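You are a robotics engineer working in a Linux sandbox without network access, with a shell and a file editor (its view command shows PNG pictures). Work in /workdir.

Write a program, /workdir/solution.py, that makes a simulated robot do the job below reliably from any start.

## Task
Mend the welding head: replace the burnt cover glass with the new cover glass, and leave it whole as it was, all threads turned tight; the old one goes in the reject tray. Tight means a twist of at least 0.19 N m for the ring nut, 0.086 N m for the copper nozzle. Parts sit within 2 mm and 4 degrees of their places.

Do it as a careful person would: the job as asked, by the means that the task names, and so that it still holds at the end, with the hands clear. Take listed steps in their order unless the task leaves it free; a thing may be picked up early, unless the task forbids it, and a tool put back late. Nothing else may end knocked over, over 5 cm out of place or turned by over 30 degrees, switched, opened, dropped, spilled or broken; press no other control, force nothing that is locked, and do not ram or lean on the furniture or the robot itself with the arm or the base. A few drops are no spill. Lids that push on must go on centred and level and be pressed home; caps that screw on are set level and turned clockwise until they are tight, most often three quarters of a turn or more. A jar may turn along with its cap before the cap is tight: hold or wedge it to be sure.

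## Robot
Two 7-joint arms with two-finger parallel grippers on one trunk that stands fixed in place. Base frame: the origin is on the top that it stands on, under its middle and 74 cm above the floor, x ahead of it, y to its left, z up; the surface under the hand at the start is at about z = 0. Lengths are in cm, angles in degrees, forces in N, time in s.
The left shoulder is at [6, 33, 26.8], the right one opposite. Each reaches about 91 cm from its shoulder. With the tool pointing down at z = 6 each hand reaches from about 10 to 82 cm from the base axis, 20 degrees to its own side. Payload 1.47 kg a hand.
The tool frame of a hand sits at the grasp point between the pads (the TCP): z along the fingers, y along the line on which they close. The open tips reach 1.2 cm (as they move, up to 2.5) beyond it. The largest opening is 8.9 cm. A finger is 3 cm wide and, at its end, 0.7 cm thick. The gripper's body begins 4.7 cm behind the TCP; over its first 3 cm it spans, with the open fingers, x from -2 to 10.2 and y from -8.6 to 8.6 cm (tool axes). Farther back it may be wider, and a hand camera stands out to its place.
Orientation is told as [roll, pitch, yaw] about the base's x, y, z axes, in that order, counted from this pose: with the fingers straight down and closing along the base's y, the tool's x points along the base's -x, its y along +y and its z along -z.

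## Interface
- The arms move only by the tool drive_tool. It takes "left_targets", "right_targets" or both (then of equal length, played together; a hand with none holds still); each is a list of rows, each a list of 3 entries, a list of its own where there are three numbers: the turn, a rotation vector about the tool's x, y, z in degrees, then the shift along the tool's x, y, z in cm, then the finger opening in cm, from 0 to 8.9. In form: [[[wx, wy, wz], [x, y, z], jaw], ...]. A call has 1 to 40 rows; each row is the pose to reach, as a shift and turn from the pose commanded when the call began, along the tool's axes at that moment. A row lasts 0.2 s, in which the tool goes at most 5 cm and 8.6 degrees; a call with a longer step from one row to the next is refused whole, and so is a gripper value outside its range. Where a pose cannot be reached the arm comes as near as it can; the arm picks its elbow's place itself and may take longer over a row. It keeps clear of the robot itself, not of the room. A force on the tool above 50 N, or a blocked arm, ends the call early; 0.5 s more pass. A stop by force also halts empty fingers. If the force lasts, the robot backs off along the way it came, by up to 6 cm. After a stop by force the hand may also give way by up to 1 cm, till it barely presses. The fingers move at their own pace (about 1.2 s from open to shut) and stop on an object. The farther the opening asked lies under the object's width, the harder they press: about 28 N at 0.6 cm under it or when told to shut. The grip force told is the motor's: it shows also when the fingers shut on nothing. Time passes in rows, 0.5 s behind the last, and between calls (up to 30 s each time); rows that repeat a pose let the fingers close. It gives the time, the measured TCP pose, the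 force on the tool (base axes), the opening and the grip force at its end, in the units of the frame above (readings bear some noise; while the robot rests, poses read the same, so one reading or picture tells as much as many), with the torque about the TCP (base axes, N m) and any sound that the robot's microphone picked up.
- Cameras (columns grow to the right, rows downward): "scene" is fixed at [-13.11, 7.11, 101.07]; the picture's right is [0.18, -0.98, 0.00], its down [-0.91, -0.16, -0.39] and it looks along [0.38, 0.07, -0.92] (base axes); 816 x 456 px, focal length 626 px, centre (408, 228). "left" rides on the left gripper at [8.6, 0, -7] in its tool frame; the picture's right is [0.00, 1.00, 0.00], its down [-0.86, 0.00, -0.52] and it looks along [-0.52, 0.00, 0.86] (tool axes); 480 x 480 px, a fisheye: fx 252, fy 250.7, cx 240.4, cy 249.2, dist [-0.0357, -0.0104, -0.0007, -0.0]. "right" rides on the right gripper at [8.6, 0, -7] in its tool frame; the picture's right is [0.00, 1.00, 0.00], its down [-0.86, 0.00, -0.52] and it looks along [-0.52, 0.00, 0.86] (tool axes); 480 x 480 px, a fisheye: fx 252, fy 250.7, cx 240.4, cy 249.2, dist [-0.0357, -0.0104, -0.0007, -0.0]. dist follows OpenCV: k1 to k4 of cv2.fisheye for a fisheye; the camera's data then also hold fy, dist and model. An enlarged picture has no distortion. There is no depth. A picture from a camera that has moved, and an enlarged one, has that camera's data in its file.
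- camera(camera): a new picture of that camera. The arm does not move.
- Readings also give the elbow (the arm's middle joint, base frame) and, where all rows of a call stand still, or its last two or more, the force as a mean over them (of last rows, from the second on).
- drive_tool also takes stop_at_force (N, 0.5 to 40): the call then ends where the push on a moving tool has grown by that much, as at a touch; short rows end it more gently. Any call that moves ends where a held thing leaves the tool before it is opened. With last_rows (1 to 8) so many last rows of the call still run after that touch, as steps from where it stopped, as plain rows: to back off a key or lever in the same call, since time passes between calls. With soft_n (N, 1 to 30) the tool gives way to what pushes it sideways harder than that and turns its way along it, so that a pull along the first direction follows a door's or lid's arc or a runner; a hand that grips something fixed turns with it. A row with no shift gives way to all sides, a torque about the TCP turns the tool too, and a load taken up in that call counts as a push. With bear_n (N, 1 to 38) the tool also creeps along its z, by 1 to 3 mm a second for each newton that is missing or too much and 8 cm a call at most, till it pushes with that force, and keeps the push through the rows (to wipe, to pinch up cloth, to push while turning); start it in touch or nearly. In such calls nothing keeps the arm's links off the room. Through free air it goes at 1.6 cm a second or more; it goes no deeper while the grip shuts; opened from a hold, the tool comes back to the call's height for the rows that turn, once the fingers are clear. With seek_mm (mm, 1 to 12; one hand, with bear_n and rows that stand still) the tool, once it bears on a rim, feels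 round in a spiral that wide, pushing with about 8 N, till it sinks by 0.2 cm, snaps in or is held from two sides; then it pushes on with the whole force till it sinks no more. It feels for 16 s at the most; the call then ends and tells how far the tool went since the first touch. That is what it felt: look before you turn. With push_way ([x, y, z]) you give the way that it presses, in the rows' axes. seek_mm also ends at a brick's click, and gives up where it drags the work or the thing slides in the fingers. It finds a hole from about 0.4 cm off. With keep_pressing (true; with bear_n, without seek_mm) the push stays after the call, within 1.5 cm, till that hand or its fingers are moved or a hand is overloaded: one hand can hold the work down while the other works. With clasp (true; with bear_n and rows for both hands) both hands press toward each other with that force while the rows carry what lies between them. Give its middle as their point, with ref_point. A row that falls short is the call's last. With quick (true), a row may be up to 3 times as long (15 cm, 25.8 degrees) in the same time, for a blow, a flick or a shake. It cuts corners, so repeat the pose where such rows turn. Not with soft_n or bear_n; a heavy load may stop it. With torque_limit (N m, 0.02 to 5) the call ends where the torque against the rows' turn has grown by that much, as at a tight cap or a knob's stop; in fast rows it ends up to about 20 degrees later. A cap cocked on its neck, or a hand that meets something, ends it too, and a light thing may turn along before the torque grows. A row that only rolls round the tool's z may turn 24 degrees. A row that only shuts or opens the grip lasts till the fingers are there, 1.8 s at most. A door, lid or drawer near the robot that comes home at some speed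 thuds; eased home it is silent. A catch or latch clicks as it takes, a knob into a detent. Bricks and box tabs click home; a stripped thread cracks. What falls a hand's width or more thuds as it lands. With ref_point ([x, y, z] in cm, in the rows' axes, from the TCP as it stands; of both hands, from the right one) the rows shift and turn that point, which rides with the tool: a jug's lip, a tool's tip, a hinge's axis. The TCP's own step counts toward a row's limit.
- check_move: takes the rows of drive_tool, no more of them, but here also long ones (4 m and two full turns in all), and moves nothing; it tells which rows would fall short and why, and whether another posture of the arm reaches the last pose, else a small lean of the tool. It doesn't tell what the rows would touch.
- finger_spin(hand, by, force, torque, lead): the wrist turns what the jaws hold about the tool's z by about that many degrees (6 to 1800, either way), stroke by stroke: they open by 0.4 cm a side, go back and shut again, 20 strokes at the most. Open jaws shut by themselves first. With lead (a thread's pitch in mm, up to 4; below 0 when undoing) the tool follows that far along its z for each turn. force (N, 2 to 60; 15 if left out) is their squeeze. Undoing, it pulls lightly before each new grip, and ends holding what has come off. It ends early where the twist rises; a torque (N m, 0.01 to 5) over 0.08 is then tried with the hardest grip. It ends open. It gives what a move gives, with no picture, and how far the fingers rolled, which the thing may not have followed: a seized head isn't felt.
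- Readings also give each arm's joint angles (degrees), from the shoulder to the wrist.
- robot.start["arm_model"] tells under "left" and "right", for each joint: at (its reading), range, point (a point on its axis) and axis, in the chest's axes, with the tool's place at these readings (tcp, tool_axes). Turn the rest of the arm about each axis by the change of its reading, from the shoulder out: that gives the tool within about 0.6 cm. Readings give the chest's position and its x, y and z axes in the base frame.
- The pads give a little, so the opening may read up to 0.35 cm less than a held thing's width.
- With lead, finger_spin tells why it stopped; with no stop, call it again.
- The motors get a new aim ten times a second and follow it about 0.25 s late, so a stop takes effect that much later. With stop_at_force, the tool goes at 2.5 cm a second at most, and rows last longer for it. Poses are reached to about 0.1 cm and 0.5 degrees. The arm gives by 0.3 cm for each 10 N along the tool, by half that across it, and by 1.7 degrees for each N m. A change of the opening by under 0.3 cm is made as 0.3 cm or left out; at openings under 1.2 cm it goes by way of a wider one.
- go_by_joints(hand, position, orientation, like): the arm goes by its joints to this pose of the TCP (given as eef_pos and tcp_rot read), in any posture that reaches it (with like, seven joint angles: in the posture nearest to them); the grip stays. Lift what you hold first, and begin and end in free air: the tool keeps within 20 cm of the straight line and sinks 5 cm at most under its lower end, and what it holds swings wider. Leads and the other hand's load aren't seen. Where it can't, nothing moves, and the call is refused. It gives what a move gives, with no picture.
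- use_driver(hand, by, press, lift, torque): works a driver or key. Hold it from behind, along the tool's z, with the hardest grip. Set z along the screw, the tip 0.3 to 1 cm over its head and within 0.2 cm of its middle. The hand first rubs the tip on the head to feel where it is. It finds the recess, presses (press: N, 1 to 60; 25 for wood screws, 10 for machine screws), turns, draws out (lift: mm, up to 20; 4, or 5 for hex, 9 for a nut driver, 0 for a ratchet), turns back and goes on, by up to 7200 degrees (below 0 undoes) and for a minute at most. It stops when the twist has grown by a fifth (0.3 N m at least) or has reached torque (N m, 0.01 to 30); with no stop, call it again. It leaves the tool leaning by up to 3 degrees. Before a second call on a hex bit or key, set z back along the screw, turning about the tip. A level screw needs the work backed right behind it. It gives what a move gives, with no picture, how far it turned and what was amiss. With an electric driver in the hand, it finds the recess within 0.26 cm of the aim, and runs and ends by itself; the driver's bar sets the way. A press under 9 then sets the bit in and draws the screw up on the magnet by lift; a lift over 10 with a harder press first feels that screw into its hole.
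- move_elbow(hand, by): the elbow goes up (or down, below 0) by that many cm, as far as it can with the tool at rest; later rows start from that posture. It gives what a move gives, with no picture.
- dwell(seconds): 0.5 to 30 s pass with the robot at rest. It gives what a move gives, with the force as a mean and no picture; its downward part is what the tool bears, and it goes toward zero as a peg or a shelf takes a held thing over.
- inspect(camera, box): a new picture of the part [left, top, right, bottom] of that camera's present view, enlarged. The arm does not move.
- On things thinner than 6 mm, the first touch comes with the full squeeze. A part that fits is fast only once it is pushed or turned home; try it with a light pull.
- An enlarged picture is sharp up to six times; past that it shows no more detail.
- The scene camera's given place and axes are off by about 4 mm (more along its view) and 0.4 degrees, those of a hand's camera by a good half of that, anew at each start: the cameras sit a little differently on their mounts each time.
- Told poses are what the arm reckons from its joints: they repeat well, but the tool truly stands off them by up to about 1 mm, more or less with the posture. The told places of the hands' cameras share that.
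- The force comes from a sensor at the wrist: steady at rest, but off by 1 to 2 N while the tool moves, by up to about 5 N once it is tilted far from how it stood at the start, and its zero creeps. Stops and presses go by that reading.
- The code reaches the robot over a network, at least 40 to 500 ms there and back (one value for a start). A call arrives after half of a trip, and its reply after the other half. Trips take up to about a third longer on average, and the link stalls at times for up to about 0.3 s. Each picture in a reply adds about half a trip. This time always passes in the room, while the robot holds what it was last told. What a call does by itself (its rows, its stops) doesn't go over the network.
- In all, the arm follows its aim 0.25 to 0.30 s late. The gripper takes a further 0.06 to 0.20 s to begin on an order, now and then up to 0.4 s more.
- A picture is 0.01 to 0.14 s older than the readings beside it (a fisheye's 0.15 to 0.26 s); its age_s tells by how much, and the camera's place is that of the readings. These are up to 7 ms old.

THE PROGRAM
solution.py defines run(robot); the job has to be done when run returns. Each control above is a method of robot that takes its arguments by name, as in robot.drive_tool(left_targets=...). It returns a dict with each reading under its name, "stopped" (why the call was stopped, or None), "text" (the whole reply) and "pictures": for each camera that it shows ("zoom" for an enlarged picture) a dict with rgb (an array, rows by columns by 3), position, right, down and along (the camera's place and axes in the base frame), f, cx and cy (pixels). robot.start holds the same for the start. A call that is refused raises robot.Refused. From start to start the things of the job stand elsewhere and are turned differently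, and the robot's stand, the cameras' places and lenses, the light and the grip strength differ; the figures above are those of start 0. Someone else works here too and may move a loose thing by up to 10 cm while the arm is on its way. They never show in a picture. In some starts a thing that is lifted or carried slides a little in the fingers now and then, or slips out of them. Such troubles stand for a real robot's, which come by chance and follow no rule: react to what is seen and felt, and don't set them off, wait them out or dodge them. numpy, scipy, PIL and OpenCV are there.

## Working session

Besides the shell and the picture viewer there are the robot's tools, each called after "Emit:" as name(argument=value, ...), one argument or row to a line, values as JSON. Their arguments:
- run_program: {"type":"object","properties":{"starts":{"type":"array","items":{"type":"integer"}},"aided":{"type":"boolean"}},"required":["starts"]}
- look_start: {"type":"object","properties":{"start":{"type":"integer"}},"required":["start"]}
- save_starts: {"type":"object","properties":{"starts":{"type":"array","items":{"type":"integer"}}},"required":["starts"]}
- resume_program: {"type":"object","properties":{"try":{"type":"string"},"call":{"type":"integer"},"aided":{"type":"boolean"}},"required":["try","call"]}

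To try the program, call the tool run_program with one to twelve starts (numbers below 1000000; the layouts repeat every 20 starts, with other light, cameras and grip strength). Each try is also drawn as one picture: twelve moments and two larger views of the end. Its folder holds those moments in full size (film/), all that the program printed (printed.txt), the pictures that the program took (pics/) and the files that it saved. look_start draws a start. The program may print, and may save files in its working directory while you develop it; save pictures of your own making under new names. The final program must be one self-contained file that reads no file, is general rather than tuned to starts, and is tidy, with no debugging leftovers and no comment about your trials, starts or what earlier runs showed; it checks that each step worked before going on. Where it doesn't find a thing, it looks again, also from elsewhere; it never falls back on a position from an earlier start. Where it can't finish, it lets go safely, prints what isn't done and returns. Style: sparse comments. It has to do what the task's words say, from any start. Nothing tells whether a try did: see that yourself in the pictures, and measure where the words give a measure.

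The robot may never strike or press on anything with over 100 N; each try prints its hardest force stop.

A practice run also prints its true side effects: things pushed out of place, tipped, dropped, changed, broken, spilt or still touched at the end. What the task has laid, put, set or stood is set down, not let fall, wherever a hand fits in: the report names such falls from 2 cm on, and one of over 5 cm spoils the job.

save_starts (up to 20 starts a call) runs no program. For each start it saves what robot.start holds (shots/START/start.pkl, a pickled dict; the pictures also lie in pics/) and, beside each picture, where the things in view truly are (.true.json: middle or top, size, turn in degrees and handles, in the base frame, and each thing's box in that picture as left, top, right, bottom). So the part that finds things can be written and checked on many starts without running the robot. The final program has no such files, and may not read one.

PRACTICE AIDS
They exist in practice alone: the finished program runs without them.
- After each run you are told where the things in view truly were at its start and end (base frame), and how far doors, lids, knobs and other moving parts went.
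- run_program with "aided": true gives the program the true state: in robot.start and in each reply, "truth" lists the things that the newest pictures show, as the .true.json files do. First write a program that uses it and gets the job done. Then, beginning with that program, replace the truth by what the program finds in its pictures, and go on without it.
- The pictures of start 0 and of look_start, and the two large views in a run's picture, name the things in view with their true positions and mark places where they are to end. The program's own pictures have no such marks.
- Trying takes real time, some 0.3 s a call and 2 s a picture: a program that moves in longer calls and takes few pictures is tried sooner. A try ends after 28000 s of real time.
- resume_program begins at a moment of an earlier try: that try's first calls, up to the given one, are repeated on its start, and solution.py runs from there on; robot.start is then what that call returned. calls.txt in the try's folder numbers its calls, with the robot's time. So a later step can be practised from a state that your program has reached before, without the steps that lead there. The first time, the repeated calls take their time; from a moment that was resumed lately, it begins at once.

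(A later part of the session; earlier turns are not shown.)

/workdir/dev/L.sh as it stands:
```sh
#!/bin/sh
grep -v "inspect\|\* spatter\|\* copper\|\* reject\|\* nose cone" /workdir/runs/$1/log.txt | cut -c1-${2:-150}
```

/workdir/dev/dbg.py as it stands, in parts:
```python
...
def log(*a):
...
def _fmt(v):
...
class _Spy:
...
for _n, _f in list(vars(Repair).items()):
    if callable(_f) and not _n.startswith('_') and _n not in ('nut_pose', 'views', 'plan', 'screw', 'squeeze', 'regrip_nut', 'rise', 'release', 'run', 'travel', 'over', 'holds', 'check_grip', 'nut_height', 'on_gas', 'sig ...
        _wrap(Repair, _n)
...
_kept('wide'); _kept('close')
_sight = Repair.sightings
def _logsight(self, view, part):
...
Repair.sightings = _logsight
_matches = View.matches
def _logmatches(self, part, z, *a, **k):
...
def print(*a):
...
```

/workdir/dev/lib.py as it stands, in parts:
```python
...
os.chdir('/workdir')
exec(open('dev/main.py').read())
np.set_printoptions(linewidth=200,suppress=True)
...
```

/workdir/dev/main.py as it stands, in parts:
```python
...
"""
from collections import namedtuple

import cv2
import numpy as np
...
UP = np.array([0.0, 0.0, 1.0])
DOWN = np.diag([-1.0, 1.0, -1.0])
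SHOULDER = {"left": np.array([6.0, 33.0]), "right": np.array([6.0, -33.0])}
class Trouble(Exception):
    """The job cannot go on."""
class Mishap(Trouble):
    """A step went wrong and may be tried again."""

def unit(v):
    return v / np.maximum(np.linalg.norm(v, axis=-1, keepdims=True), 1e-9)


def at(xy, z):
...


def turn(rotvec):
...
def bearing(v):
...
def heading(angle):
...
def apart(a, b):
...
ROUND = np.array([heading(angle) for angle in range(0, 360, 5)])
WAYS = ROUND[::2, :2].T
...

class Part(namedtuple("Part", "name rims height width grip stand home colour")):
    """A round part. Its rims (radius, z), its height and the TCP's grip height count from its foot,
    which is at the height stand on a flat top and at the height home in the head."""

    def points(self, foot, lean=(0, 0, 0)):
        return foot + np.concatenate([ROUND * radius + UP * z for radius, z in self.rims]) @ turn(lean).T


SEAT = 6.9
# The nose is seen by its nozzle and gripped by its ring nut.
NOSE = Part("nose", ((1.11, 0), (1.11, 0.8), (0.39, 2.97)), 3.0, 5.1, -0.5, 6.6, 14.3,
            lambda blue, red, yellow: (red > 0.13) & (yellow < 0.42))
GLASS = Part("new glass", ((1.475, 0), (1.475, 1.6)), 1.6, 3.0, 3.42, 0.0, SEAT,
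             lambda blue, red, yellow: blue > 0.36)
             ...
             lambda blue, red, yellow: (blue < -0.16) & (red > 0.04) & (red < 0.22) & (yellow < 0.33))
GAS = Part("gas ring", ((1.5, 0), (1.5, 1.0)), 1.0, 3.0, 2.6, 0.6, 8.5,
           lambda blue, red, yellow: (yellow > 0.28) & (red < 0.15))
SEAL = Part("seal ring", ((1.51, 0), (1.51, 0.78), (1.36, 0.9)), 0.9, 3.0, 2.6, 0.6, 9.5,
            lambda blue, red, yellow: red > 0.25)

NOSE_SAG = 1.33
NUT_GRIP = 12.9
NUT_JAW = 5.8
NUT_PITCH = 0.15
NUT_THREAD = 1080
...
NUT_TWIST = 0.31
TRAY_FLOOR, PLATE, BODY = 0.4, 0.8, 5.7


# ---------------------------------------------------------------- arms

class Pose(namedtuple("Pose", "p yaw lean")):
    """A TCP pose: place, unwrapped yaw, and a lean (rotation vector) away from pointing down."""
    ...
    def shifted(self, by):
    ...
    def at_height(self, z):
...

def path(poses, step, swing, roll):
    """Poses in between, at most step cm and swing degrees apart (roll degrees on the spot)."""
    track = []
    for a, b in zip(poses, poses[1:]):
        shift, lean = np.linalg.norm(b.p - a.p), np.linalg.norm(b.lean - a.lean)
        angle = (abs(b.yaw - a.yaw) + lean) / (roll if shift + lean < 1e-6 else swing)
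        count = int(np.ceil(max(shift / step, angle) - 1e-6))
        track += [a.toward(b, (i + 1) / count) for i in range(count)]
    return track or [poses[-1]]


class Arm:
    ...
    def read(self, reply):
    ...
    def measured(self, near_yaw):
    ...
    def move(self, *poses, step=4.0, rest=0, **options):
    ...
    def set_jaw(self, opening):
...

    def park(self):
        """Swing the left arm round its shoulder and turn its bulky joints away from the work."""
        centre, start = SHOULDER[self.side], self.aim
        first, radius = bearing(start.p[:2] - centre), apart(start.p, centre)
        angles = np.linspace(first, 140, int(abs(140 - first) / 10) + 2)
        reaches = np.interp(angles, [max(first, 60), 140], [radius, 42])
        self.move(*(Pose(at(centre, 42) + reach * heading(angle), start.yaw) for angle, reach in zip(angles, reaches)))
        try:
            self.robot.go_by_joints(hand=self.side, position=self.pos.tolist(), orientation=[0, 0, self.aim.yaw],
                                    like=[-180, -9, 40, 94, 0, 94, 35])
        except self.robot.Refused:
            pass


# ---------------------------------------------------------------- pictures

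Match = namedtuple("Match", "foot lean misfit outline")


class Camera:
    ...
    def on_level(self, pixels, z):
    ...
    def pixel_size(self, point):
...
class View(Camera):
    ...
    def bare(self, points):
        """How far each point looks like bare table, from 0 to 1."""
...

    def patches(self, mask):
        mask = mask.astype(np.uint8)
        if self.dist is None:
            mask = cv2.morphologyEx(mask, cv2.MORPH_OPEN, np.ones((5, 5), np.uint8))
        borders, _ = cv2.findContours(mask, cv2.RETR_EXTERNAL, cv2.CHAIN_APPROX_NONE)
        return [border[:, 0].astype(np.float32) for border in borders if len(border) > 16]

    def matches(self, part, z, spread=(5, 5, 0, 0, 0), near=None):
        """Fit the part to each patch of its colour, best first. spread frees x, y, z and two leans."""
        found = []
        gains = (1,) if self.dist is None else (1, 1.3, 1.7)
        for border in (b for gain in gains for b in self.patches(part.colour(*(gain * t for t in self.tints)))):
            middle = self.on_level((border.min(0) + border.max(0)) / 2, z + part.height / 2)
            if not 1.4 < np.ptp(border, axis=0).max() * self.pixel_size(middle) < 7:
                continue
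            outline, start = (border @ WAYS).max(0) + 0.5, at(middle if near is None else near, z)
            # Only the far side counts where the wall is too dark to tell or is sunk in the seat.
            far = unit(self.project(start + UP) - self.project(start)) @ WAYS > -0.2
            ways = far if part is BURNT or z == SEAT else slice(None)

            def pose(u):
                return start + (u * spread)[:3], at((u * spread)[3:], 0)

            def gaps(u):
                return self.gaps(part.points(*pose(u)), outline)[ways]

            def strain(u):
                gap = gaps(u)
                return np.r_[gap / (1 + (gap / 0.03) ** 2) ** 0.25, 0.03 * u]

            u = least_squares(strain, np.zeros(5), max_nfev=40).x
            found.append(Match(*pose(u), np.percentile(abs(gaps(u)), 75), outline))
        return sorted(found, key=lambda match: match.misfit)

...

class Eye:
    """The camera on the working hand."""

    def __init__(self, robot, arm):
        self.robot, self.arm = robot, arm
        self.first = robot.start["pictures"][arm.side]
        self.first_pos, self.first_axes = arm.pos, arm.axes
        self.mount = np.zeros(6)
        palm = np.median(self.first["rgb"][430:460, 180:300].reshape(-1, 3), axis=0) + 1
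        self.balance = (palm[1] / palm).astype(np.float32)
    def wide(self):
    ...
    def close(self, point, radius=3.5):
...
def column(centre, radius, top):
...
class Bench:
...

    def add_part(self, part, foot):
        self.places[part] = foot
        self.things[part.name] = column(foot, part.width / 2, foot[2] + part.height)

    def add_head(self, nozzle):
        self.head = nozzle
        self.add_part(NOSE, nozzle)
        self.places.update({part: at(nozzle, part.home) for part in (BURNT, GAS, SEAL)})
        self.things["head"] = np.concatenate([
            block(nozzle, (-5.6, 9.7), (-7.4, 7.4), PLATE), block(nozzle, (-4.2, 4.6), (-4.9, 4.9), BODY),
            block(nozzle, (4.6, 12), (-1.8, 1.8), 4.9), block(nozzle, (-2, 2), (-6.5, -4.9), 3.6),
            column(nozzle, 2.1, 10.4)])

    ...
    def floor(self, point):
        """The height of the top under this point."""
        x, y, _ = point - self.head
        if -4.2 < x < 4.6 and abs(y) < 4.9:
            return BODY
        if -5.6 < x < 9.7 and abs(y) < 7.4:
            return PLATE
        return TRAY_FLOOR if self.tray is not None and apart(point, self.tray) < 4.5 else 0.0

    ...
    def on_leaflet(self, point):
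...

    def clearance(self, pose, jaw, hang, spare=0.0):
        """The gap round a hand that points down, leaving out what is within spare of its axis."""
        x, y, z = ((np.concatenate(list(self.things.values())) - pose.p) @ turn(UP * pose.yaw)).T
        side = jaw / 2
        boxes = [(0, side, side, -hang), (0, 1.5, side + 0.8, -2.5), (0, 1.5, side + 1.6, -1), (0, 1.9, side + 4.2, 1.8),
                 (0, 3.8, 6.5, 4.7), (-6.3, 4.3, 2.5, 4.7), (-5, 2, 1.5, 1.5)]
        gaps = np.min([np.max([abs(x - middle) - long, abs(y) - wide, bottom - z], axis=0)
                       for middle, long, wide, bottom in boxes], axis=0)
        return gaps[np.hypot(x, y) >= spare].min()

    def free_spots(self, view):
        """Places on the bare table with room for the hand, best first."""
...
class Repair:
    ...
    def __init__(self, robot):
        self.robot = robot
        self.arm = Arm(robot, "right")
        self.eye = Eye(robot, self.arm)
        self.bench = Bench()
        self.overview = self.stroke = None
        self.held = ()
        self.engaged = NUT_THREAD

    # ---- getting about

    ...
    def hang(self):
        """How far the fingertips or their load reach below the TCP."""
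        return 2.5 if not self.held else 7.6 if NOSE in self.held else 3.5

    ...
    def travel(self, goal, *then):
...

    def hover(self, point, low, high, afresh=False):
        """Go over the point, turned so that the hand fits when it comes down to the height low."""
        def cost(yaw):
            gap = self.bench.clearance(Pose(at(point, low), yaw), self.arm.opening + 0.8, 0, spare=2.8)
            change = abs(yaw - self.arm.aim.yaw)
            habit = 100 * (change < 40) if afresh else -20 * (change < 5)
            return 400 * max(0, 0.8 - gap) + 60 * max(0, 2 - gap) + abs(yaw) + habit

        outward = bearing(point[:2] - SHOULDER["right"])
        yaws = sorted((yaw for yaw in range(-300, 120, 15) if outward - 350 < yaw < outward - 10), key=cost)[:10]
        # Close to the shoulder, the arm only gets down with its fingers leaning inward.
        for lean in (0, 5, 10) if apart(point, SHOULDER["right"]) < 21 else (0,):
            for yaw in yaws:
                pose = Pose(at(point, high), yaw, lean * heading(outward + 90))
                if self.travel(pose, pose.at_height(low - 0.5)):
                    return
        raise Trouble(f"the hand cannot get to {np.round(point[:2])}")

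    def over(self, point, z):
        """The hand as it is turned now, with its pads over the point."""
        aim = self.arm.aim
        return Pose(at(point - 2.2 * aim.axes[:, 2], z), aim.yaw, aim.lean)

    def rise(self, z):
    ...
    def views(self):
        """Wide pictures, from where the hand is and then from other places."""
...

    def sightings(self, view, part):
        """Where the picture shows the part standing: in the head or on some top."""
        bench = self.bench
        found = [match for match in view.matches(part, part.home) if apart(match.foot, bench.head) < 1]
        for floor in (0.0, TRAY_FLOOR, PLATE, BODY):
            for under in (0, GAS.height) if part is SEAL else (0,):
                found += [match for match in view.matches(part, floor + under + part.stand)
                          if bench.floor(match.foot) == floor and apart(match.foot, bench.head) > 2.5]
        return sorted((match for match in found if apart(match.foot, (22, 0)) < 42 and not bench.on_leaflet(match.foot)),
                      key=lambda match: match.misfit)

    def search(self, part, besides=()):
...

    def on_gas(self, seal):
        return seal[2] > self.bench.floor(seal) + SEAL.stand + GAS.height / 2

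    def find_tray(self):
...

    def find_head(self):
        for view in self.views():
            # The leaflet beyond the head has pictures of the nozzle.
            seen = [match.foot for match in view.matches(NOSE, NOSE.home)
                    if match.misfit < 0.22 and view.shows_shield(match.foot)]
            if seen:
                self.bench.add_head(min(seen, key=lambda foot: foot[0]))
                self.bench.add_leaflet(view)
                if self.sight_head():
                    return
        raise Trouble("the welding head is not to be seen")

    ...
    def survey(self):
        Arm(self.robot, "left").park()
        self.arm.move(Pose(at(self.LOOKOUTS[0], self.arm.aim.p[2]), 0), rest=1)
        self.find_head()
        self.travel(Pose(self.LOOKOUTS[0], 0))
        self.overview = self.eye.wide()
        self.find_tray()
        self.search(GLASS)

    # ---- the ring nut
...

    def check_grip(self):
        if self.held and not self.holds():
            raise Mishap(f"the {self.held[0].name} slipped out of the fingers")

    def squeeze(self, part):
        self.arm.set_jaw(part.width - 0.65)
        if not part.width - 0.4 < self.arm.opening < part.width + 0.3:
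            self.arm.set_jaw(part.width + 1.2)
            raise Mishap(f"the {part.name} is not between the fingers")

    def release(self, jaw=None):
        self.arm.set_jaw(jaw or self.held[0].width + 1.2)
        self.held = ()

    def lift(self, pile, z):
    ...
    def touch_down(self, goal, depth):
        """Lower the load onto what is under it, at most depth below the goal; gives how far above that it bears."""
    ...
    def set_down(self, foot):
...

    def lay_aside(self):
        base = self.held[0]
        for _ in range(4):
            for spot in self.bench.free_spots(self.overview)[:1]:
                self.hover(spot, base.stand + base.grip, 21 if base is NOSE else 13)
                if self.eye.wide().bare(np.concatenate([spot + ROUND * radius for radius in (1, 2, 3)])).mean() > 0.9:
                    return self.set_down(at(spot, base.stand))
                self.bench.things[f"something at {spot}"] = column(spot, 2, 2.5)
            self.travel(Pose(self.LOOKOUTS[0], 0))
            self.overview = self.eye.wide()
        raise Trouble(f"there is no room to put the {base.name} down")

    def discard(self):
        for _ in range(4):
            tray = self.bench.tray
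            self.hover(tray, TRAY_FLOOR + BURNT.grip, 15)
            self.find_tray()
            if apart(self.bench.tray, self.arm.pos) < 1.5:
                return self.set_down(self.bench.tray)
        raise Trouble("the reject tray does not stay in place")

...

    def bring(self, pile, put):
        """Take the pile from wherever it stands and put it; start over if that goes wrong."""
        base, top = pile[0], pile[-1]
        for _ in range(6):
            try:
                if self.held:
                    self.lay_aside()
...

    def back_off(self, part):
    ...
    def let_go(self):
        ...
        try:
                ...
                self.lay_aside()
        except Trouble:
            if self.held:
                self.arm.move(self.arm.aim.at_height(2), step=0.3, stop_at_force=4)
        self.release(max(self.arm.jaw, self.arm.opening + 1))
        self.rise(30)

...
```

View /workdir/dev/o.png

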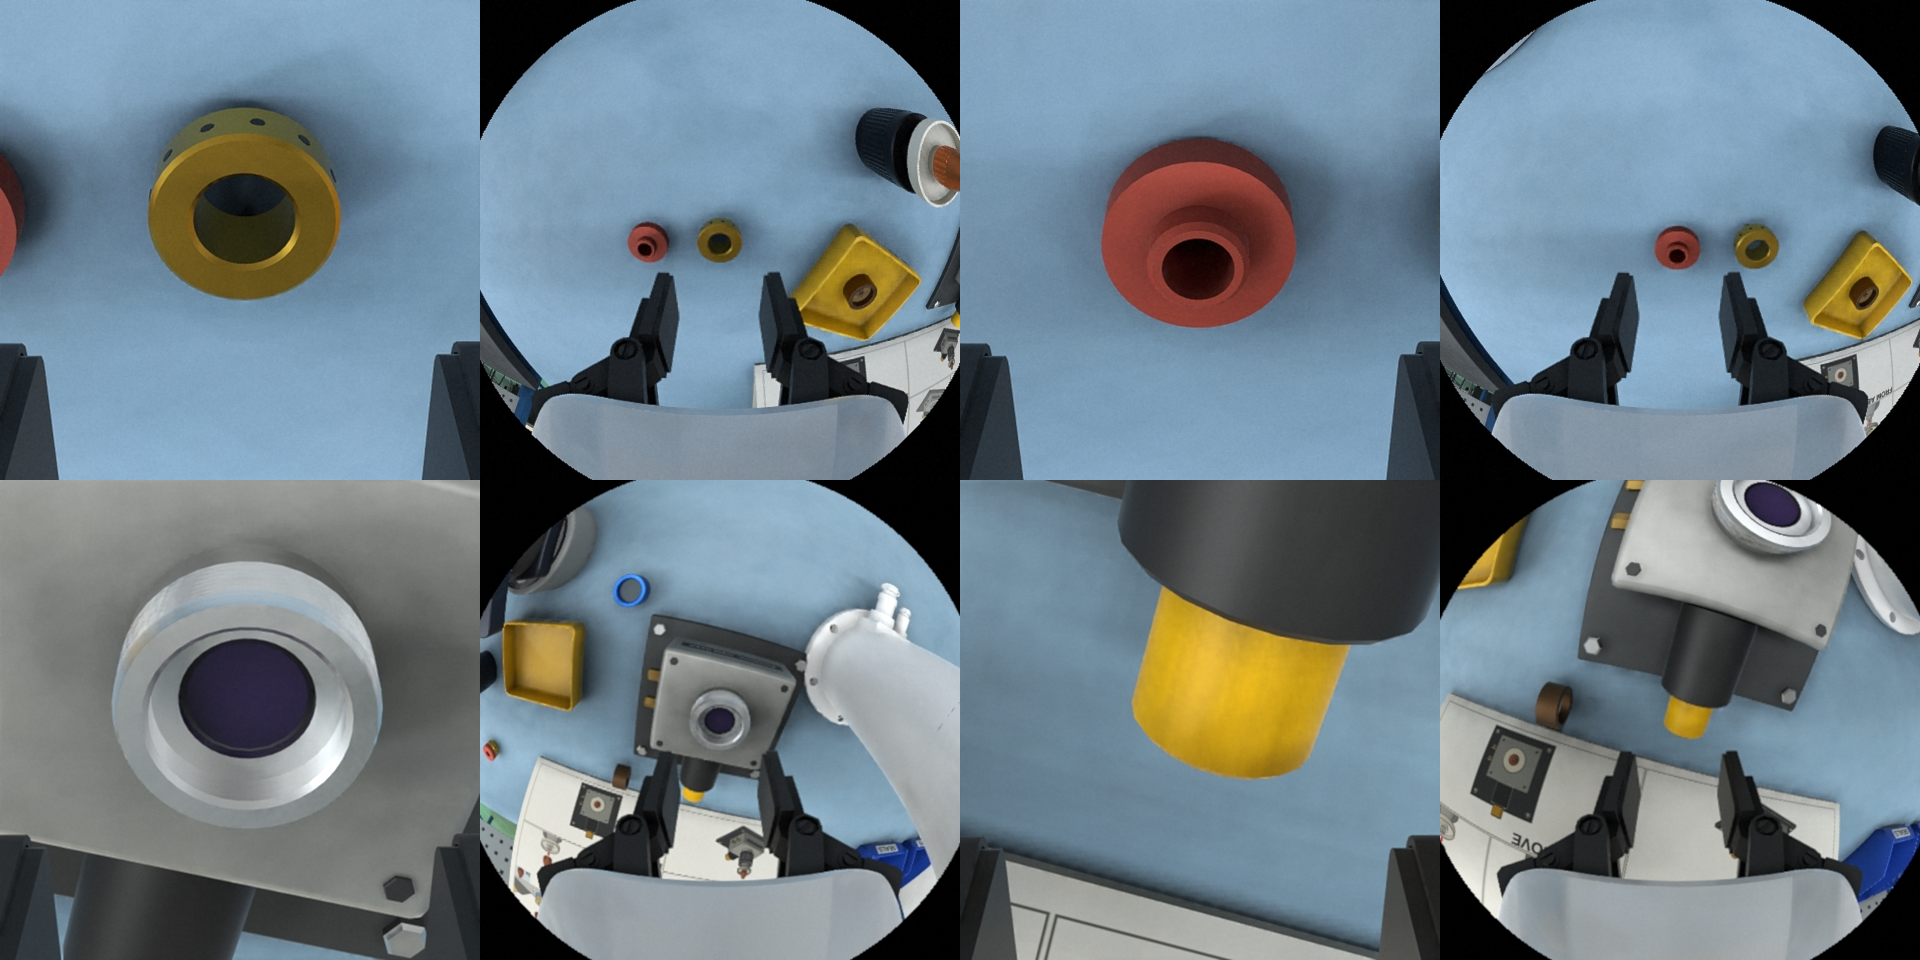

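```bash
cd /workdir && cp dev/main.py dev/main_v2.py && python3 - <<'E'
s=open('dev/main.py').read()
def rep(a,b,n=1):
    global s
    assert s.count(a)==n,(s.count(a),a)
    s=s.replace(a,b)
def between(a,b,new):
    global s
    i=s.index(a); j=s.index(b,i)
    s=s[:i]+new+s[j:]

# ---- parts
between('class Part(','SEAT = 6.9','''class Part(namedtuple("Part", "name rims spigot height width grip stand home colour")):
    """A round part. Its rims (radius, z), its height and the TCP's grip height count from its foot,
    which is at the height stand on a flat top and at the height home in the head."""

    def points(self, foot, lean=(0, 0, 0), whole=False):
        rims = self.rims + ((self.spigot, -self.stand),) * (whole and self.spigot > 0)
        return foot + np.concatenate([ROUND * radius + UP * z for radius, z in rims]) @ turn(lean).T


''')
rep('(0.39, 2.97)), 3.0,','(0.39, 2.97)), 0, 3.0,')
rep('(1.475, 1.6)), 1.6,','(1.475, 1.6)), 0, 1.6,',2)
rep('(1.5, 1.0)), 1.0,','(1.5, 1.0)), 1.1, 1.0,')
rep('(1.36, 0.9)), 0.9,','(1.36, 0.9)), 0.7, 0.9,')
rep('NOSE_SAG = 1.33\n','NOSE_SAG = 1.33\nNUT_WAIST = -3.6\n')
rep('TRAY_FLOOR, PLATE, BODY = 0.4, 0.8, 5.7\n','TRAY_FLOOR, PLATE, BODY = 0.4, 0.8, 5.7\nTIP, FINGER = 2.5, 1.5\nPITCHES = -22, 68\n')

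# ---- poses
rep('''def path(poses, step''','''def pitched(point, yaw, pitch):
    """A pose turned about the closing line, with the fingers toward the camera's side."""
    return Pose(point, yaw, pitch * heading(yaw + 90))


def path(poses, step''')
between('    def park(self):','\n\n# ---------------------------------------------------------------- pictures','''    def park(self):
        """Swing the left arm round its shoulder and turn its bulky joints away from the work."""
        centre = SHOULDER[self.side]
        for _ in range(3):
            first, radius = bearing(self.aim.p[:2] - centre), apart(self.aim.p, centre)
            angles = np.linspace(first, 140, int(abs(140 - first) / 10) + 2)
            reaches = np.interp(angles, [max(first, 60), 140], [radius, 42])
            swung = self.move(*(Pose(at(centre, 42) + reach * heading(angle), 0) for angle, reach in zip(angles, reaches)))
            with suppress(self.robot.Refused):
                self.read(self.robot.go_by_joints(hand=self.side, position=self.pos.tolist(), orientation=[0, 0, 0],
                                                  like=[-180, -9, 40, 94, 0, 94, 35]))
                self.aim = self.measured(0.0)
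            if swung:
                return
''')
rep('from collections import namedtuple\n','from collections import namedtuple\nfrom contextlib import suppress\n')

# ---- pictures
rep('''Match = namedtuple("Match", "foot lean misfit outline")
''','''Patch = namedtuple("Patch", "middle outline length area")
Match = namedtuple("Match", "foot lean misfit outline")
''')
between('    def patches(self, mask):','            # Only the far side','''    def patches(self, part, z):
        """The patches of the part's colour and of about its size, taken to be at the height z."""
        for gain in (1,) if self.dist is None else (1, 1.3, 1.7):
            mask = part.colour(*(gain * tint for tint in self.tints)).astype(np.uint8)
            if self.dist is None:
                mask = cv2.morphologyEx(mask, cv2.MORPH_OPEN, np.ones((5, 5), np.uint8))
            for border in cv2.findContours(mask, cv2.RETR_EXTERNAL, cv2.CHAIN_APPROX_NONE)[0]:
                if len(border) > 16:
                    pixels = border[:, 0].astype(float)
                    middle = self.on_level((pixels.min(0) + pixels.max(0)) / 2, z)
                    size = self.pixel_size(middle)
                    length = np.ptp(pixels @ WAYS, axis=0).max() * size
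                    if 1.4 < length < 7:
                        yield Patch(middle, (pixels @ WAYS).max(0) + 0.5, length, cv2.contourArea(border) * size ** 2)

    def matches(self, part, z, spread=(5, 5, 0, 0, 0), near=None):
        """Fit the standing part to each patch of its colour, best first. spread frees x, y, z and two leans."""
        found = []
        for middle, outline, *_ in self.patches(part, z + part.height / 2):
            start = at(middle if near is None else near, z)
''')
rep('''class Eye:
''','''def fit_anyhow(part, sights, middle, floor):
    """Fit a part that may lie any way up to its outlines in several views; gives misfit, foot and axis."""
    fits = []
    for lean in [(0, 0, 0), (180, 0, 0), *(90 * ROUND[::9])]:
        shape, axis = part.points(0, lean, whole=True), turn(lean) @ UP

        def gaps(u):
            points = u[:3] + shape @ turn(30 * u[3:]).T
            return np.concatenate([view.gaps(points, outline) for view, outline in sights]
                                  + [0.02 * u[3:], [0.3 * (points[:, 2].min() - floor) * (part is not NOSE)]])

        fit = least_squares(gaps, np.r_[middle - axis * part.height / 2, 0, 0, 0], loss="soft_l1", f_scale=0.05, max_nfev=30)
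        fits.append((fit.cost, np.percentile(abs(fit.fun), 75), fit.x[:3], turn(30 * fit.x[3:]) @ axis))
    return min(fits, key=lambda fit: fit[0])[1:]


class Eye:
''')

# ---- bench
between('    def clearance(self','        side = jaw / 2','''    def clearance(self, pose, jaw, hang, spare=0.0):
        """The gap round the hand, leaving out what is within spare of its axis."""
        points = np.concatenate(list(self.things.values()))
        if np.linalg.norm(pose.lean) > 12:
            points = np.concatenate([np.minimum(points, (np.inf, np.inf, z)) for z in (3, 6, 10, 15, 21, 28)])
        x, y, z = ((points - pose.p) @ pose.axes @ DOWN).T
''')
rep('''        boxes = [(0, side, side, -hang), (0, 1.5, side + 0.8, -2.5), (0, 1.5, side + 1.6, -1), (0, 1.9, side + 4.2, 1.8),
                 (0, 3.8, 6.5, 4.7), (-6.3, 4.3, 2.5, 4.7), (-5, 2, 1.5, 1.5)]''',
'''        boxes = [(0, side, side, -hang), (0, FINGER, side + 0.8, -TIP), (0, FINGER, side + 1.6, -1),
                 (0, 1.9, side + 4.2, 1.8), (0, 3.8, 6.5, 4.7), (-6.3, 4.3, 2.5, 4.7), (-5, 2, 1.5, 1.5)]''')

# ---- job
rep('''        self.held = ()
        self.engaged = NUT_THREAD

''','''        self.held, self.fallen = (), set()
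        self.engaged = NUT_THREAD

''')
rep('return 2.5 if not self.held','return TIP if not self.held')
between('    def hover(self','    def over(self','''    def yaws(self, point, step=15):
        """The yaws that the wrist allows over the point."""
        outward = bearing(point[:2] - SHOULDER["right"])
        return [yaw for yaw in range(-300, 120, step) if outward - 350 < yaw < outward - 10]

    def hover(self, point, low, high, shun=()):
        """Go over the point, turned so that the hand fits when it comes down to the height low."""
        def cost(yaw):
            gap = self.bench.clearance(Pose(at(point, low), yaw), self.arm.opening + 0.8, 0, spare=2.8)
            habit = 150 * sum(abs(yaw - other) < 50 for other in shun) - 20 * (abs(yaw - self.arm.aim.yaw) < 5)
            return 400 * max(0, 0.8 - gap) + 60 * max(0, 2 - gap) + abs(yaw) + habit

        yaws = sorted(self.yaws(point), key=cost)[:10]
        inward = heading(bearing(point[:2] - SHOULDER["right"]) + 90)
        # Close to the shoulder, the arm only gets down with its fingers leaning inward.
        for lean in (0, 5, 10) if apart(point, SHOULDER["right"]) < 21 else (0,):
            for yaw in yaws:
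                poses = (Pose(at(point, z), yaw, lean * inward) for z in np.arange(high, 30))
                pose = next((pose for pose in poses if self.bench.clearance(pose, self.arm.opening, 0) > 0.5), None)
                if pose and self.travel(pose, pose.at_height(low - 0.5)):
                    return
        raise OutOfReach(f"the hand cannot get to {np.round(point[:2])}")

''')
rep('''def unit(v):''','''class OutOfReach(Trouble):
    """The arm finds no way to a place."""


def unit(v):''')
between('    def sightings(self','    def on_gas(self','''    def standing(self, view, part):
        """Where a close view shows the part standing, in the head or on some top; None if it does not."""
        bench = self.bench
        found = [match for match in view.matches(part, part.home) if apart(match.foot, bench.head) < 1]
        for floor in FLOORS:
            for under in (0, GAS.height) if part is SEAL else (0,):
                found += [match for match in view.matches(part, floor + under + part.stand)
                          if bench.floor(match.foot) == floor and apart(match.foot, bench.head) > 2.5]
        best = min(found, key=lambda match: match.misfit, default=None)
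        return best.foot if best and best.misfit < 0.08 else None

    def traces(self, view, part):
        """Where a wide view shows something of the part's size and colour, however it lies; likeliest first."""
        bench = self.bench
        others = [place for other, place in bench.places.items() if other is not part and other.name in bench.things]
        spots = [patch.middle for floor in FLOORS for rise in ((2.5, 8) if part is NOSE else (1.1,))
                 for patch in view.patches(part, floor + rise)
                 if 1.9 < patch.length < 4.6 and patch.area > 0.28 * patch.length ** 2
                 and abs(bench.floor(patch.middle) - floor) < 0.5]
        return sorted((spot for spot in spots if apart(spot, (22, 0)) < 50 and not bench.on_leaflet(spot)),
                      key=lambda spot: apart(spot, bench.places.get(part, bench.head))
                      + 30 * any(apart(spot, other) < 2 for other in others + [bench.head + (11, 0, 0)]))

    def examine(self, part, spot):
        """Look at the spot from several sides; gives the foot and axis of the part if it is there."""
        sights, yaws = [], []
        while len(yaws) < (5 if sights else 2):
            self.hover(spot, spot[2] + 3, spot[2] + 7.5, yaws)
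            yaws.append(self.arm.aim.yaw)
            view = self.eye.close(spot, 4.5)
            foot = self.standing(view, part)
            if foot is not None and apart(foot, self.bench.head) < 0.22:
                return foot, UP
            patches = [patch for patch in view.patches(part, spot[2]) if patch.area > 1.5]
            if patches:
                spot, outline, *_ = min(patches, key=lambda patch: apart(patch.middle, spot))
                fits = [fit_anyhow(part, [sight, (view, outline)], spot, self.bench.floor(spot)) for sight in sights]
                sights.append((view, outline))
                misfit, foot, axis = min(fits, key=lambda fit: fit[0], default=(np.inf, None, None))
                if misfit < 0.08:
                    return foot, axis

    def locate(self, part):
        """Search the bench for the part; gives its foot and its axis."""
        tried = []
        for view in self.views():
            for spot in self.traces(view, part)[:8]:
                if all(np.linalg.norm(spot - other) > 2 for other in tried):
                    tried.append(spot)
                    with suppress(OutOfReach):
                        found = self.examine(part, spot)
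                        if found:
                            self.bench.add_part(part, *found)
                            return found
        raise Trouble(f"the {part.name} is not to be found")

    def close_in(self, part):
        """Hover over the part and measure where its foot is, looking for it if it has gone."""
        yaws = []
        for _ in range(9):
            if part in self.fallen or len(yaws) == 2:
                self.stand_up(part)
                yaws = []
            place = self.bench.places[part]
            low = place[2] + part.grip - (GAS.height if part is SEAL and self.on_gas(place) else 0)
            self.hover(place, low, place[2] + part.height + (4.6 if part is NOSE else 6.5), yaws)
            foot = self.standing(self.eye.close(place + UP * part.height / 2), part)
            if foot is None:
                yaws.append(self.arm.aim.yaw)
            else:
                self.bench.add_part(part, foot)
                if np.linalg.norm(foot - place) < 1.2:
                    return foot
        raise Trouble(f"the {part.name} cannot be made out")

''')
rep('TRAY_FLOOR, PLATE, BODY = 0.4, 0.8, 5.7','FLOORS = TABLE, TRAY_FLOOR, PLATE, BODY = 0.0, 0.4, 0.8, 5.7')
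rep('apart(point, self.tray) < 4.5 else 0.0','apart(point, self.tray) < 4.5 else TABLE')
between('    def add_part(self','    def add_head(self','''    def add_part(self, part, foot, axis=UP):
        self.places[part] = foot
        ends = [foot + axis * along for along in (-part.stand, (part.height - part.stand) / 2, part.height)]
        bulge = part.width / 2 * np.hypot(*axis[:2])
        self.things[part.name] = np.concatenate([column(end, part.width / 2, end[2] + bulge) for end in ends[2 * (bulge < 0.3):]])

''')
rep('        self.search(GLASS)\n','''        self.find_glass()
''')
rep('''    def find_head(self):''','''    def find_glass(self):
        for view in self.views():
            for spot in self.traces(view, GLASS):
                return self.bench.add_part(GLASS, at(spot, self.bench.floor(spot)))
        raise Trouble("the new glass is not to be seen")

    def find_head(self):''')
between('    def check_grip(self','    def release(self','''    def check_grip(self):
        if self.held and not self.holds():
            self.fallen.update(self.held)
            self.bench.places.update({part: at(self.arm.pos, 0) for part in self.held})
            raise Mishap(f"the {self.held[0].name} slipped out of the fingers")

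    def squeeze(self, part, width=None):
        width = width or part.width
        self.arm.set_jaw(width - 0.65)
        if not width - 0.4 < self.arm.opening < width + 0.3:
            self.arm.set_jaw(width + 1.2)
            raise Mishap(f"the {part.name} is not between the fingers")

''')
between('    def lay_aside(self','    def discard(self','''    def lay_aside(self):
        base = self.held[0]
        for _ in range(3):
            for _ in range(4):
                for spot in self.bench.free_spots(self.overview)[:1]:
                    with suppress(OutOfReach):
                        self.hover(spot, base.stand + base.grip, 21 if base is NOSE else 13)
                        if self.is_bare(spot):
                            return self.set_down(at(spot, base.stand))
                    self.bench.things[f"something at {spot}"] = column(spot, 2, 2.5)
            self.look_over()
        raise Trouble(f"there is no room to put the {base.name} down")

''')
rep('''        self.travel(Pose(self.LOOKOUTS[0], 0))
        self.overview = self.eye.wide()
        self.find_tray()''','''        self.look_over()
        self.find_tray()''')
rep('''    def standing(self, view''','''    def look_over(self):
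        self.travel(Pose(self.LOOKOUTS[0], 0))
        self.overview = self.eye.wide()

    def is_bare(self, spot):
        return self.eye.wide().bare(np.concatenate([spot + ROUND * radius for radius in (1, 2, 3)])).mean() > 0.9

    def standing(self, view''')
rep('''    def bring(self, pile, put):''','''    # ---- fallen parts

    def holds_on(self, part, foot, axis):
        """Ways to grip a fallen part, best first: the pose, the width, and the swing and pitch to set it down with.

        A pitch of the hand stands it up or, if it is upside down, lays it on its side. Where that does not fit,
        it is only carried into the open. It is always laid with its top to the camera's side of the unswung hand.
        """
        middle = foot + axis * (NUT_WAIST if part is NOSE else part.height / 2)
        floor, holds = self.bench.floor(middle), []
        for yaw, pitch, top in product(self.yaws(middle, 5), (PITCHES[0], 0), (axis, -axis)[:2 - (part.stand > 0)]):
            axes = pitched(middle, yaw, pitch).axes
            across, tilt = top @ axes[:, 1], np.degrees(np.arctan2(-top @ heading(yaw), top[2]))
            if abs(across) < 0.12:
                width = part.width
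                ends = [(abs(rest), 180 * (rest < 0), (pitch + tilt - rest + 180) % 360 - 180) for rest in (0, 90, -90, 180)]
            elif abs(across) > 0.97 and pitch == 0 and part is not NOSE:
                width, ends = part.height + part.stand, [(90, 90 * np.sign(across), 0)]
            else:
                continue
            # The part sits toward the corner of the pads that is lowest when it has least room under it.
            aside = 0 if pitch == 0 else 0.5 if abs(top[2]) > 0.7 else -0.9
            corner = -TIP * axes[2, 2] + FINGER * abs(axes[2, 0])
            z = max(middle[2] + 1.3, floor + 0.15 + corner, (foot + axis * part.height)[2] - 4.3)
            side = middle - aside * axes[:, 0]
            pose = pitched(side + axes[:, 2] * (z - side[2]) / axes[2, 2], yaw, pitch)
            gap = min(self.bench.clearance(pose, width + 1.2, -TIP), 1.5)
            holds += [(rest + 300 * max(0, 0.2 - gap) - 10 * gap + 30 * abs(across), pose, width, swing, end)
                      for rest, swing, end in ends if PITCHES[0] - 4 < end < (30 if swing else PITCHES[1] + 4)]
        return [hold[1:] for hold in sorted(holds, key=lambda hold: hold[0])]

    def take_fallen(self, part, foot, axis):
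        """Pick the part up; gives the swing and pitch to set it down with."""
        self.bench.things.pop(part.name)
        for pose, width, swing, pitch in self.holds_on(part, foot, axis)[:25]:
            high = pose.at_height(pose.p[2] + 7)
            self.arm.set_jaw(width + (2.6 if part is NOSE else 1.2))
            if self.travel(high, pose):
                self.arm.move(pose.shifted(UP * 3), step=1.5, stop_at_force=6)
                if not self.arm.move(pose, step=0.2, stop_at_force=4):
                    self.arm.move(self.arm.aim.shifted(UP * 0.3), rest=1)
                self.squeeze(part, width)
                self.lift((part,), high.p[2])
                self.arm.move(Pose(high.p, high.yaw))
                return swing, pitch
        raise Trouble(f"the {part.name} lies out of reach")

    def set_down_turned(self, swing, pitch):
        """Set the load down where the hand has room to pitch both ways."""
        jaw = self.held[0].width + 1.2
        places = [(spot, yaw) for spot in self.bench.free_spots(self.overview)[:90:2] for yaw in self.yaws(spot, 30)]
        for spot, yaw in places:
            turns = [pitched(at(spot, 3), yaw, angle) for angle in PITCHES]
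            swung = min(self.yaws(spot, 5), key=lambda other: abs((other - yaw - swing + 180) % 360 - 180))
            goal = pitched(at(spot, 6 if NOSE in self.held else 4), swung, pitch)
            if all(self.bench.clearance(pose, jaw, self.hang) > 2 for pose in [goal, *turns]) \\
                    and self.travel(Pose(at(spot, 14), swung), goal.at_height(14), goal.at_height(2.3), *turns):
                self.touch_down(goal, goal.p[2] - 1.8)
                self.bench.places[self.held[0]] = spot
                self.release(self.arm.jaw + 1.85)
                self.rise(14)
                return self.arm.move(Pose(self.arm.aim.p, swung))
        raise Trouble(f"there is no room to turn the {self.held[0].name} over")

    def stand_up(self, part):
        """Find the part, wherever and however it lies, and get it to stand upright."""
        for _ in range(7):
            self.arm.set_jaw(part.width + 1.2)
            foot, axis = self.locate(part)
            if part.stand == 0 and axis[2] < 0:
                foot, axis = foot + axis * part.height, -axis
            if axis[2] > 0.99:
                self.bench.add_part(part, foot)
                self.fallen -= {GAS, SEAL} if part is SEAL and self.on_gas(foot) else {part}
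                return
            self.fallen.add(part)
            self.look_over()
            try:
                self.set_down_turned(*self.take_fallen(part, foot, axis))
            except Mishap as mishap:
                print("Trying again:", mishap)
                self.back_off(part)
        raise Trouble(f"the {part.name} cannot be stood up")

    # ---- the whole job

    def bring(self, pile, put):''')
rep('from contextlib import suppress\n','from contextlib import suppress\nfrom itertools import product\n')
rep('''        self.release(max(self.arm.jaw, self.arm.opening + 1))
        self.rise(30)''','''        self.release(min(self.arm.opening + 1.2, 8.9))
        self.rise(30)''')
rep('''        except Trouble:
            if self.held:''','''        except (Trouble, self.robot.Refused):
            if self.held:''')
open('dev/main.py','w').write(s)
d=open('dev/dbg.py').read()
d=d.replace("'sightings', 'lift', 'confirm')","'standing', 'lift', 'confirm', 'yaws', 'holds_on')")
i=d.index("_sight = Repair.sightings"); j=d.index("_matches = View.matches")
d=d[:i]+'''_stand = Repair.standing
def _logstand(self, view, part):
    out = _stand(self, view, part); log('      standing', part.name, _fmt(out)); return out
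Repair.standing = _logstand
_anyhow = fit_anyhow
def fit_anyhow(part, *a):
    out = _anyhow(part, *a); log('      anyhow', part.name, f'{out[0]:.3f}', _fmt(out[1:])); return out
'''+d[j:]
open('dev/dbg.py','w').write(d)
E
cat > dev/x2.py <<'E'

def run(robot):
    robot = _Spy(robot); job = Repair(robot); job.survey(); arm = job.arm
    arm.set_jaw(2.35)
    spot = job.bench.free_spots(job.overview)[0]; log('spot', spot)
    done = False
    for spot in job.bench.free_spots(job.overview)[:60:3]:
        for yaw in job.yaws(spot, 30):
            poses = [pitched(at(spot, 3), yaw, a) for a in PITCHES]
            gaps = [job.bench.clearance(p, 4.2, 3) for p in poses]
            if min(gaps) > 2 and job.travel(Pose(at(spot, 14), yaw), *poses):
                done = True; break
        if done: break
    log('place', spot, yaw, gaps)
    for pitch in (0, -22, -30, 45, 60, 68, 74):
        job.touch_down(pitched(at(spot, 3.5), yaw, pitch), 3)
        log('TOUCH', pitch, arm.pos, arm.force, 'model', TIP*np.cos(np.radians(pitch)) + FINGER*abs(np.sin(np.radians(pitch))))
        if pitch == 68: robot.camera(camera='scene'); robot.camera(camera='right')
        job.rise(10)
    job.rise(25)
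E
cat dev/main.py dev/dbg.py dev/x2.py > solution.py; python3 -c "exec(open('solution.py').read())"; rm -f log.txt
```

```text
(no output)
```

Emit:
run_program(
  starts=[57],
  aided=true,
)

```text
start 57: the program ran to its end; ended at 95 s after 54 calls; force stops 0; side effects: none; picture: runs/025_start57/film.png
truly, at the start (base frame, cm): new cover glass middle [18.1, 5.2, 0.8], turned -49.0 degrees; nose cone middle [22.0, 20.0, 11.4], turned -90.0 degrees; spatter shield middle [22.0, 20.0, 13.9], turned -90.0 degrees; ring nut middle [22.0, 20.0, 9.0], turned -90.0 degrees; copper nozzle middle [22.0, 20.0, 15.8], turned -90.0 degrees; reject tray top [24.4, -9.4, 0.4], turned 125.0 degrees; leaflet middle [44.4, 29.9, 13.3], turned -81.0 degrees; reject tray middle [24.4, -9.4, 1.3], turned 125.0 degrees
truly, at the end (base frame, cm): new cover glass middle [18.1, 5.2, 0.8], turned -49.0 degrees; nose cone middle [22.0, 20.0, 11.4], turned -90.0 degrees; spatter shield middle [22.0, 20.0, 13.9], turned -90.0 degrees; ring nut middle [22.0, 20.0, 9.0], turned -90.0 degrees; copper nozzle middle [22.0, 20.0, 15.8], turned -90.0 degrees; reject tray top [24.4, -9.4, 0.4], turned 125.0 degrees; reject tray middle [24.4, -9.4, 1.3], turned 125.0 degrees; leaflet middle [44.4, 29.9, 13.3], turned -81.0 degrees
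```

```bash
cd /workdir && dev/L.sh 025_start57 190 | cut -c1-190 | grep -v "^>\|^<" | head -70; ls runs/025_start57/pics
```

```text
        * new cover glass [18.1, 5.2, 0.8] tilt 0 yaw -49.0
        * ring nut [22.0, 20.0, 9.0] tilt 0 yaw -90.0
    [1] t=4.2 n=29 p=[9.54, 63.05, 41.97] rpy=[-0.1, 0.0, 0.0] F=[0.1, 0.1, -0.1] T=0.0 o=8.88 g=0.1 left hand out of reach, approached as far as the arm can: row 18 (row 18: the arm would m
    [2] go_by_joints [-159.8, -50.6, 38.3, 110.6, 30.5, 110.1, 58.6]
    [3] t=13.3 n=13 p=[-26.28, 60.09, 41.94] rpy=[0.3, -0.2, -0.3] F=[-0.1, 0.0, 0.0] T=0.02 o=8.88 g=0.0 
    [4] go_by_joints [-167.1, -9.5, 23.6, 94.8, 4.1, 93.9, 36.3]
    [5] t=16.1 n=5 p=[25.0, -0.0, 33.53] rpy=[0.0, -0.2, 0.0] F=[0.0, 0.2, -0.1] T=0.01 o=8.88 g=0.0 
    [6] camera 
    [8] t=18.6 n=6 p=[22.58, 17.12, 26.93] rpy=[-0.2, 0.2, -30.2] F=[-0.2, 0.1, 0.2] T=0.0 o=8.88 g=0.0 
    [11] t=20.1 n=3 p=[22.61, 17.13, 21.48] rpy=[-0.2, 0.2, -30.1] F=[-0.1, 0.2, 0.3] T=-0.01 o=8.88 g=0.0 
    [14] t=22.0 n=5 p=[22.56, 17.15, 21.49] rpy=[-0.1, 0.1, 54.9] F=[-0.2, 0.2, -0.1] T=0.01 o=8.88 g=0.0 
    [17] t=24.6 n=8 p=[25.03, -0.07, 36.01] rpy=[0.2, -0.2, 0.0] F=[-0.1, 0.3, 0.1] T=-0.01 o=8.88 g=0.0 
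    [18] camera 
    [19] camera 
    [20] camera 
    [21] t=26.9 n=1 p=[25.02, -0.03, 35.99] rpy=[0.1, -0.2, 0.1] F=[-0.1, 0.2, 0.1] T=-0.01 o=2.31 g=0.1 
spot [31.  0.  0.]
    [23] t=29.6 n=9 p=[39.03, -4.09, 14.01] rpy=[0.0, 0.0, -60.0] F=[-0.2, 0.3, 0.2] T=0.0 o=2.31 g=0.0 
place [39. -4.  0.] -60 [np.float64(2.9641016151377553), np.float64(3.683810782259922)]
    [24] t=30.6 n=2 p=[39.0, -4.08, 14.01] rpy=[0.0, 0.0, -59.9] F=[-0.2, 0.3, 0.1] T=0.0 o=2.31 g=0.0 
    [25] t=34.9 n=7 p=[39.03, -4.01, 4.75] rpy=[0.0, 0.0, -59.9] F=[-0.4, 0.2, 0.2] T=0.01 o=2.31 g=0.0 
    [26] t=38.2 n=22 p=[38.99, -3.98, 2.56] rpy=[0.0, 0.0, -59.9] F=[-0.4, 0.0, 0.6] T=0.01 o=2.31 g=0.0 stopped in row 14 (right hand): the force on the tool changed by as much as was asked
TOUCH 0 [38.99 -3.98  2.56] [-0.4  0.   0.6] model 2.5
    [27] t=39.6 n=4 p=[38.97, -4.02, 9.98] rpy=[0.0, 0.0, -59.9] F=[-0.1, 0.0, 0.0] T=-0.01 o=2.31 g=0.1 
    [28] t=41.1 n=4 p=[39.02, -4.02, 10.0] rpy=[0.0, -22.0, -60.1] F=[-0.1, 0.2, 0.3] T=0.01 o=2.31 g=0.0 
    [29] t=43.8 n=4 p=[39.03, -4.02, 4.73] rpy=[0.0, -22.0, -60.1] F=[-0.2, 0.2, 0.3] T=0.0 o=2.31 g=0.2 
    [30] t=46.8 n=22 p=[39.03, -4.02, 2.93] rpy=[0.0, -22.0, -60.1] F=[-0.4, 0.1, 0.7] T=0.02 o=2.31 g=0.0 stopped in row 12 (right hand): the force on the tool changed by as much as was ask
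TOUCH -22 [39.03 -4.02  2.93] [-0.4  0.1  0.7] model 2.8798695265408365
    [31] t=48.2 n=4 p=[39.03, -3.99, 10.02] rpy=[0.0, -22.0, -60.1] F=[-0.1, 0.1, 0.1] T=0.0 o=2.31 g=0.0 
    [32] t=49.4 n=2 p=[39.01, -3.99, 9.97] rpy=[-0.1, -30.1, -59.8] F=[-0.3, 0.1, 0.2] T=0.02 o=2.31 g=0.1 
    [33] t=52.1 n=4 p=[39.02, -3.99, 4.78] rpy=[-0.1, -30.1, -59.8] F=[-0.1, 0.0, 0.2] T=0.01 o=2.31 g=0.0 
    [34] t=55.1 n=22 p=[39.05, -3.98, 2.98] rpy=[0.0, -30.0, -59.9] F=[-0.1, 0.1, 0.9] T=0.01 o=2.31 g=0.0 stopped in row 12 (right hand): the force on the tool changed by as much as was ask
TOUCH -30 [39.05 -3.98  2.98] [-0.1  0.1  0.9] model 2.915063509461097
    [35] t=56.5 n=4 p=[38.96, -4.01, 10.01] rpy=[0.0, -30.0, -59.9] F=[0.0, 0.3, 0.2] T=-0.01 o=2.31 g=0.0 
    [36] t=59.4 n=11 p=[39.02, -3.95, 10.0] rpy=[0.5, 45.0, -59.5] F=[0.0, 0.2, -0.1] T=0.0 o=2.31 g=0.1 
    [37] t=62.1 n=4 p=[38.95, -3.97, 4.77] rpy=[0.4, 45.0, -59.5] F=[0.0, 0.2, -0.1] T=0.0 o=2.31 g=0.0 
    [38] t=65.1 n=22 p=[39.03, -4.0, 2.87] rpy=[0.3, 45.0, -59.6] F=[-0.4, 0.1, 0.6] T=0.01 o=2.31 g=0.1 stopped in row 12 (right hand): the force on the tool changed by as much as was asked
TOUCH 45 [39.03 -4.    2.87] [-0.4  0.1  0.6] model 2.82842712474619
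    [39] t=66.5 n=4 p=[39.03, -4.04, 9.98] rpy=[0.1, 45.0, -59.9] F=[0.1, 0.4, -0.4] T=0.03 o=2.31 g=0.1 
    [40] t=67.8 n=3 p=[39.0, -3.96, 9.95] rpy=[-0.2, 59.9, -60.1] F=[0.0, 0.4, -0.3] T=0.03 o=2.31 g=0.0 
    [41] t=70.5 n=4 p=[38.99, -3.94, 4.74] rpy=[-0.1, 59.9, -60.0] F=[0.0, 0.3, -0.1] T=0.02 o=2.31 g=0.1 
    [42] t=73.9 n=22 p=[39.05, -4.01, 2.59] rpy=[-0.2, 59.9, -60.1] F=[0.0, -0.1, 0.7] T=0.04 o=2.28 g=0.0 stopped in row 14 (right hand): the force on the tool changed by as much as was ask
TOUCH 60 [39.05 -4.01  2.59] [ 0.  -0.1  0.7] model 2.549038105676658
    [43] t=75.3 n=4 p=[38.95, -3.98, 9.97] rpy=[-0.2, 59.8, -60.1] F=[0.1, 0.3, -0.2] T=0.03 o=2.31 g=0.2 
    [44] t=76.3 n=2 p=[38.99, -4.0, 9.96] rpy=[0.3, 67.8, -59.7] F=[0.0, 0.5, -0.4] T=0.03 o=2.31 g=0.0 
    [45] t=79.0 n=4 p=[39.0, -3.96, 4.77] rpy=[0.4, 67.8, -59.5] F=[0.0, 0.5, -0.4] T=0.03 o=2.31 g=0.0 
    [46] t=82.7 n=22 p=[39.0, -3.96, 2.35] rpy=[0.2, 67.8, -59.7] F=[-0.1, 0.2, 0.8] T=0.04 o=2.31 g=0.5 stopped in row 15 (right hand): the force on the tool changed by as much as was asked
TOUCH 68 [39.   -3.96  2.35] [-0.1  0.2  0.8] model 2.327292265389961
    [47] camera 
    [48] camera 
    [49] t=84.6 n=5 p=[39.0, -4.0, 9.98] rpy=[-0.5, 68.0, -60.4] F=[0.1, 0.3, -0.1] T=0.03 o=2.31 g=0.1 
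    [50] t=85.6 n=2 p=[39.04, -3.99, 10.04] rpy=[0.2, 74.0, -59.7] F=[0.0, 0.4, -0.3] T=0.04 o=2.31 g=0.0 
    [51] t=88.3 n=4 p=[38.98, -4.02, 4.79] rpy=[0.3, 74.0, -59.7] F=[0.2, 0.2, 0.0] T=0.02 o=2.31 g=0.1 
    [52] t=91.1 n=22 p=[38.98, -4.02, 3.0] rpy=[0.0, 73.8, -60.0] F=[0.2, 0.3, 0.0] T=0.05 o=2.31 g=0.1 stopped in row 11 (right hand): the force on the tool changed by as much as was asked;
TOUCH 74 [38.98 -4.02  3.  ] [0.2 0.3 0. ] model 2.1309859334499763
    [53] t=92.6 n=4 p=[38.95, -3.98, 10.05] rpy=[0.1, 74.0, -59.9] F=[0.1, 0.4, -0.3] T=0.04 o=2.31 g=0.1 
    [54] t=94.6 n=7 p=[38.96, -3.98, 25.06] rpy=[0.1, 74.0, -59.9] F=[0.1, 0.5, -0.3] T=0.04 o=2.31 g=0.1 
000_left.json
000_left.png
000_right.json
000_right.png
000_scene.json
000_scene.png
008_right.json
008_right.png
011_zoom.json
011_zoom.png
014_zoom.json
014_zoom.png
018_zoom.json
018_zoom.png
021_right.json
021_right.png
022_right.json
022_right.png
023_right.json
023_right.png
060_scene.json
060_scene.png
061_right.json
061_right.png
```

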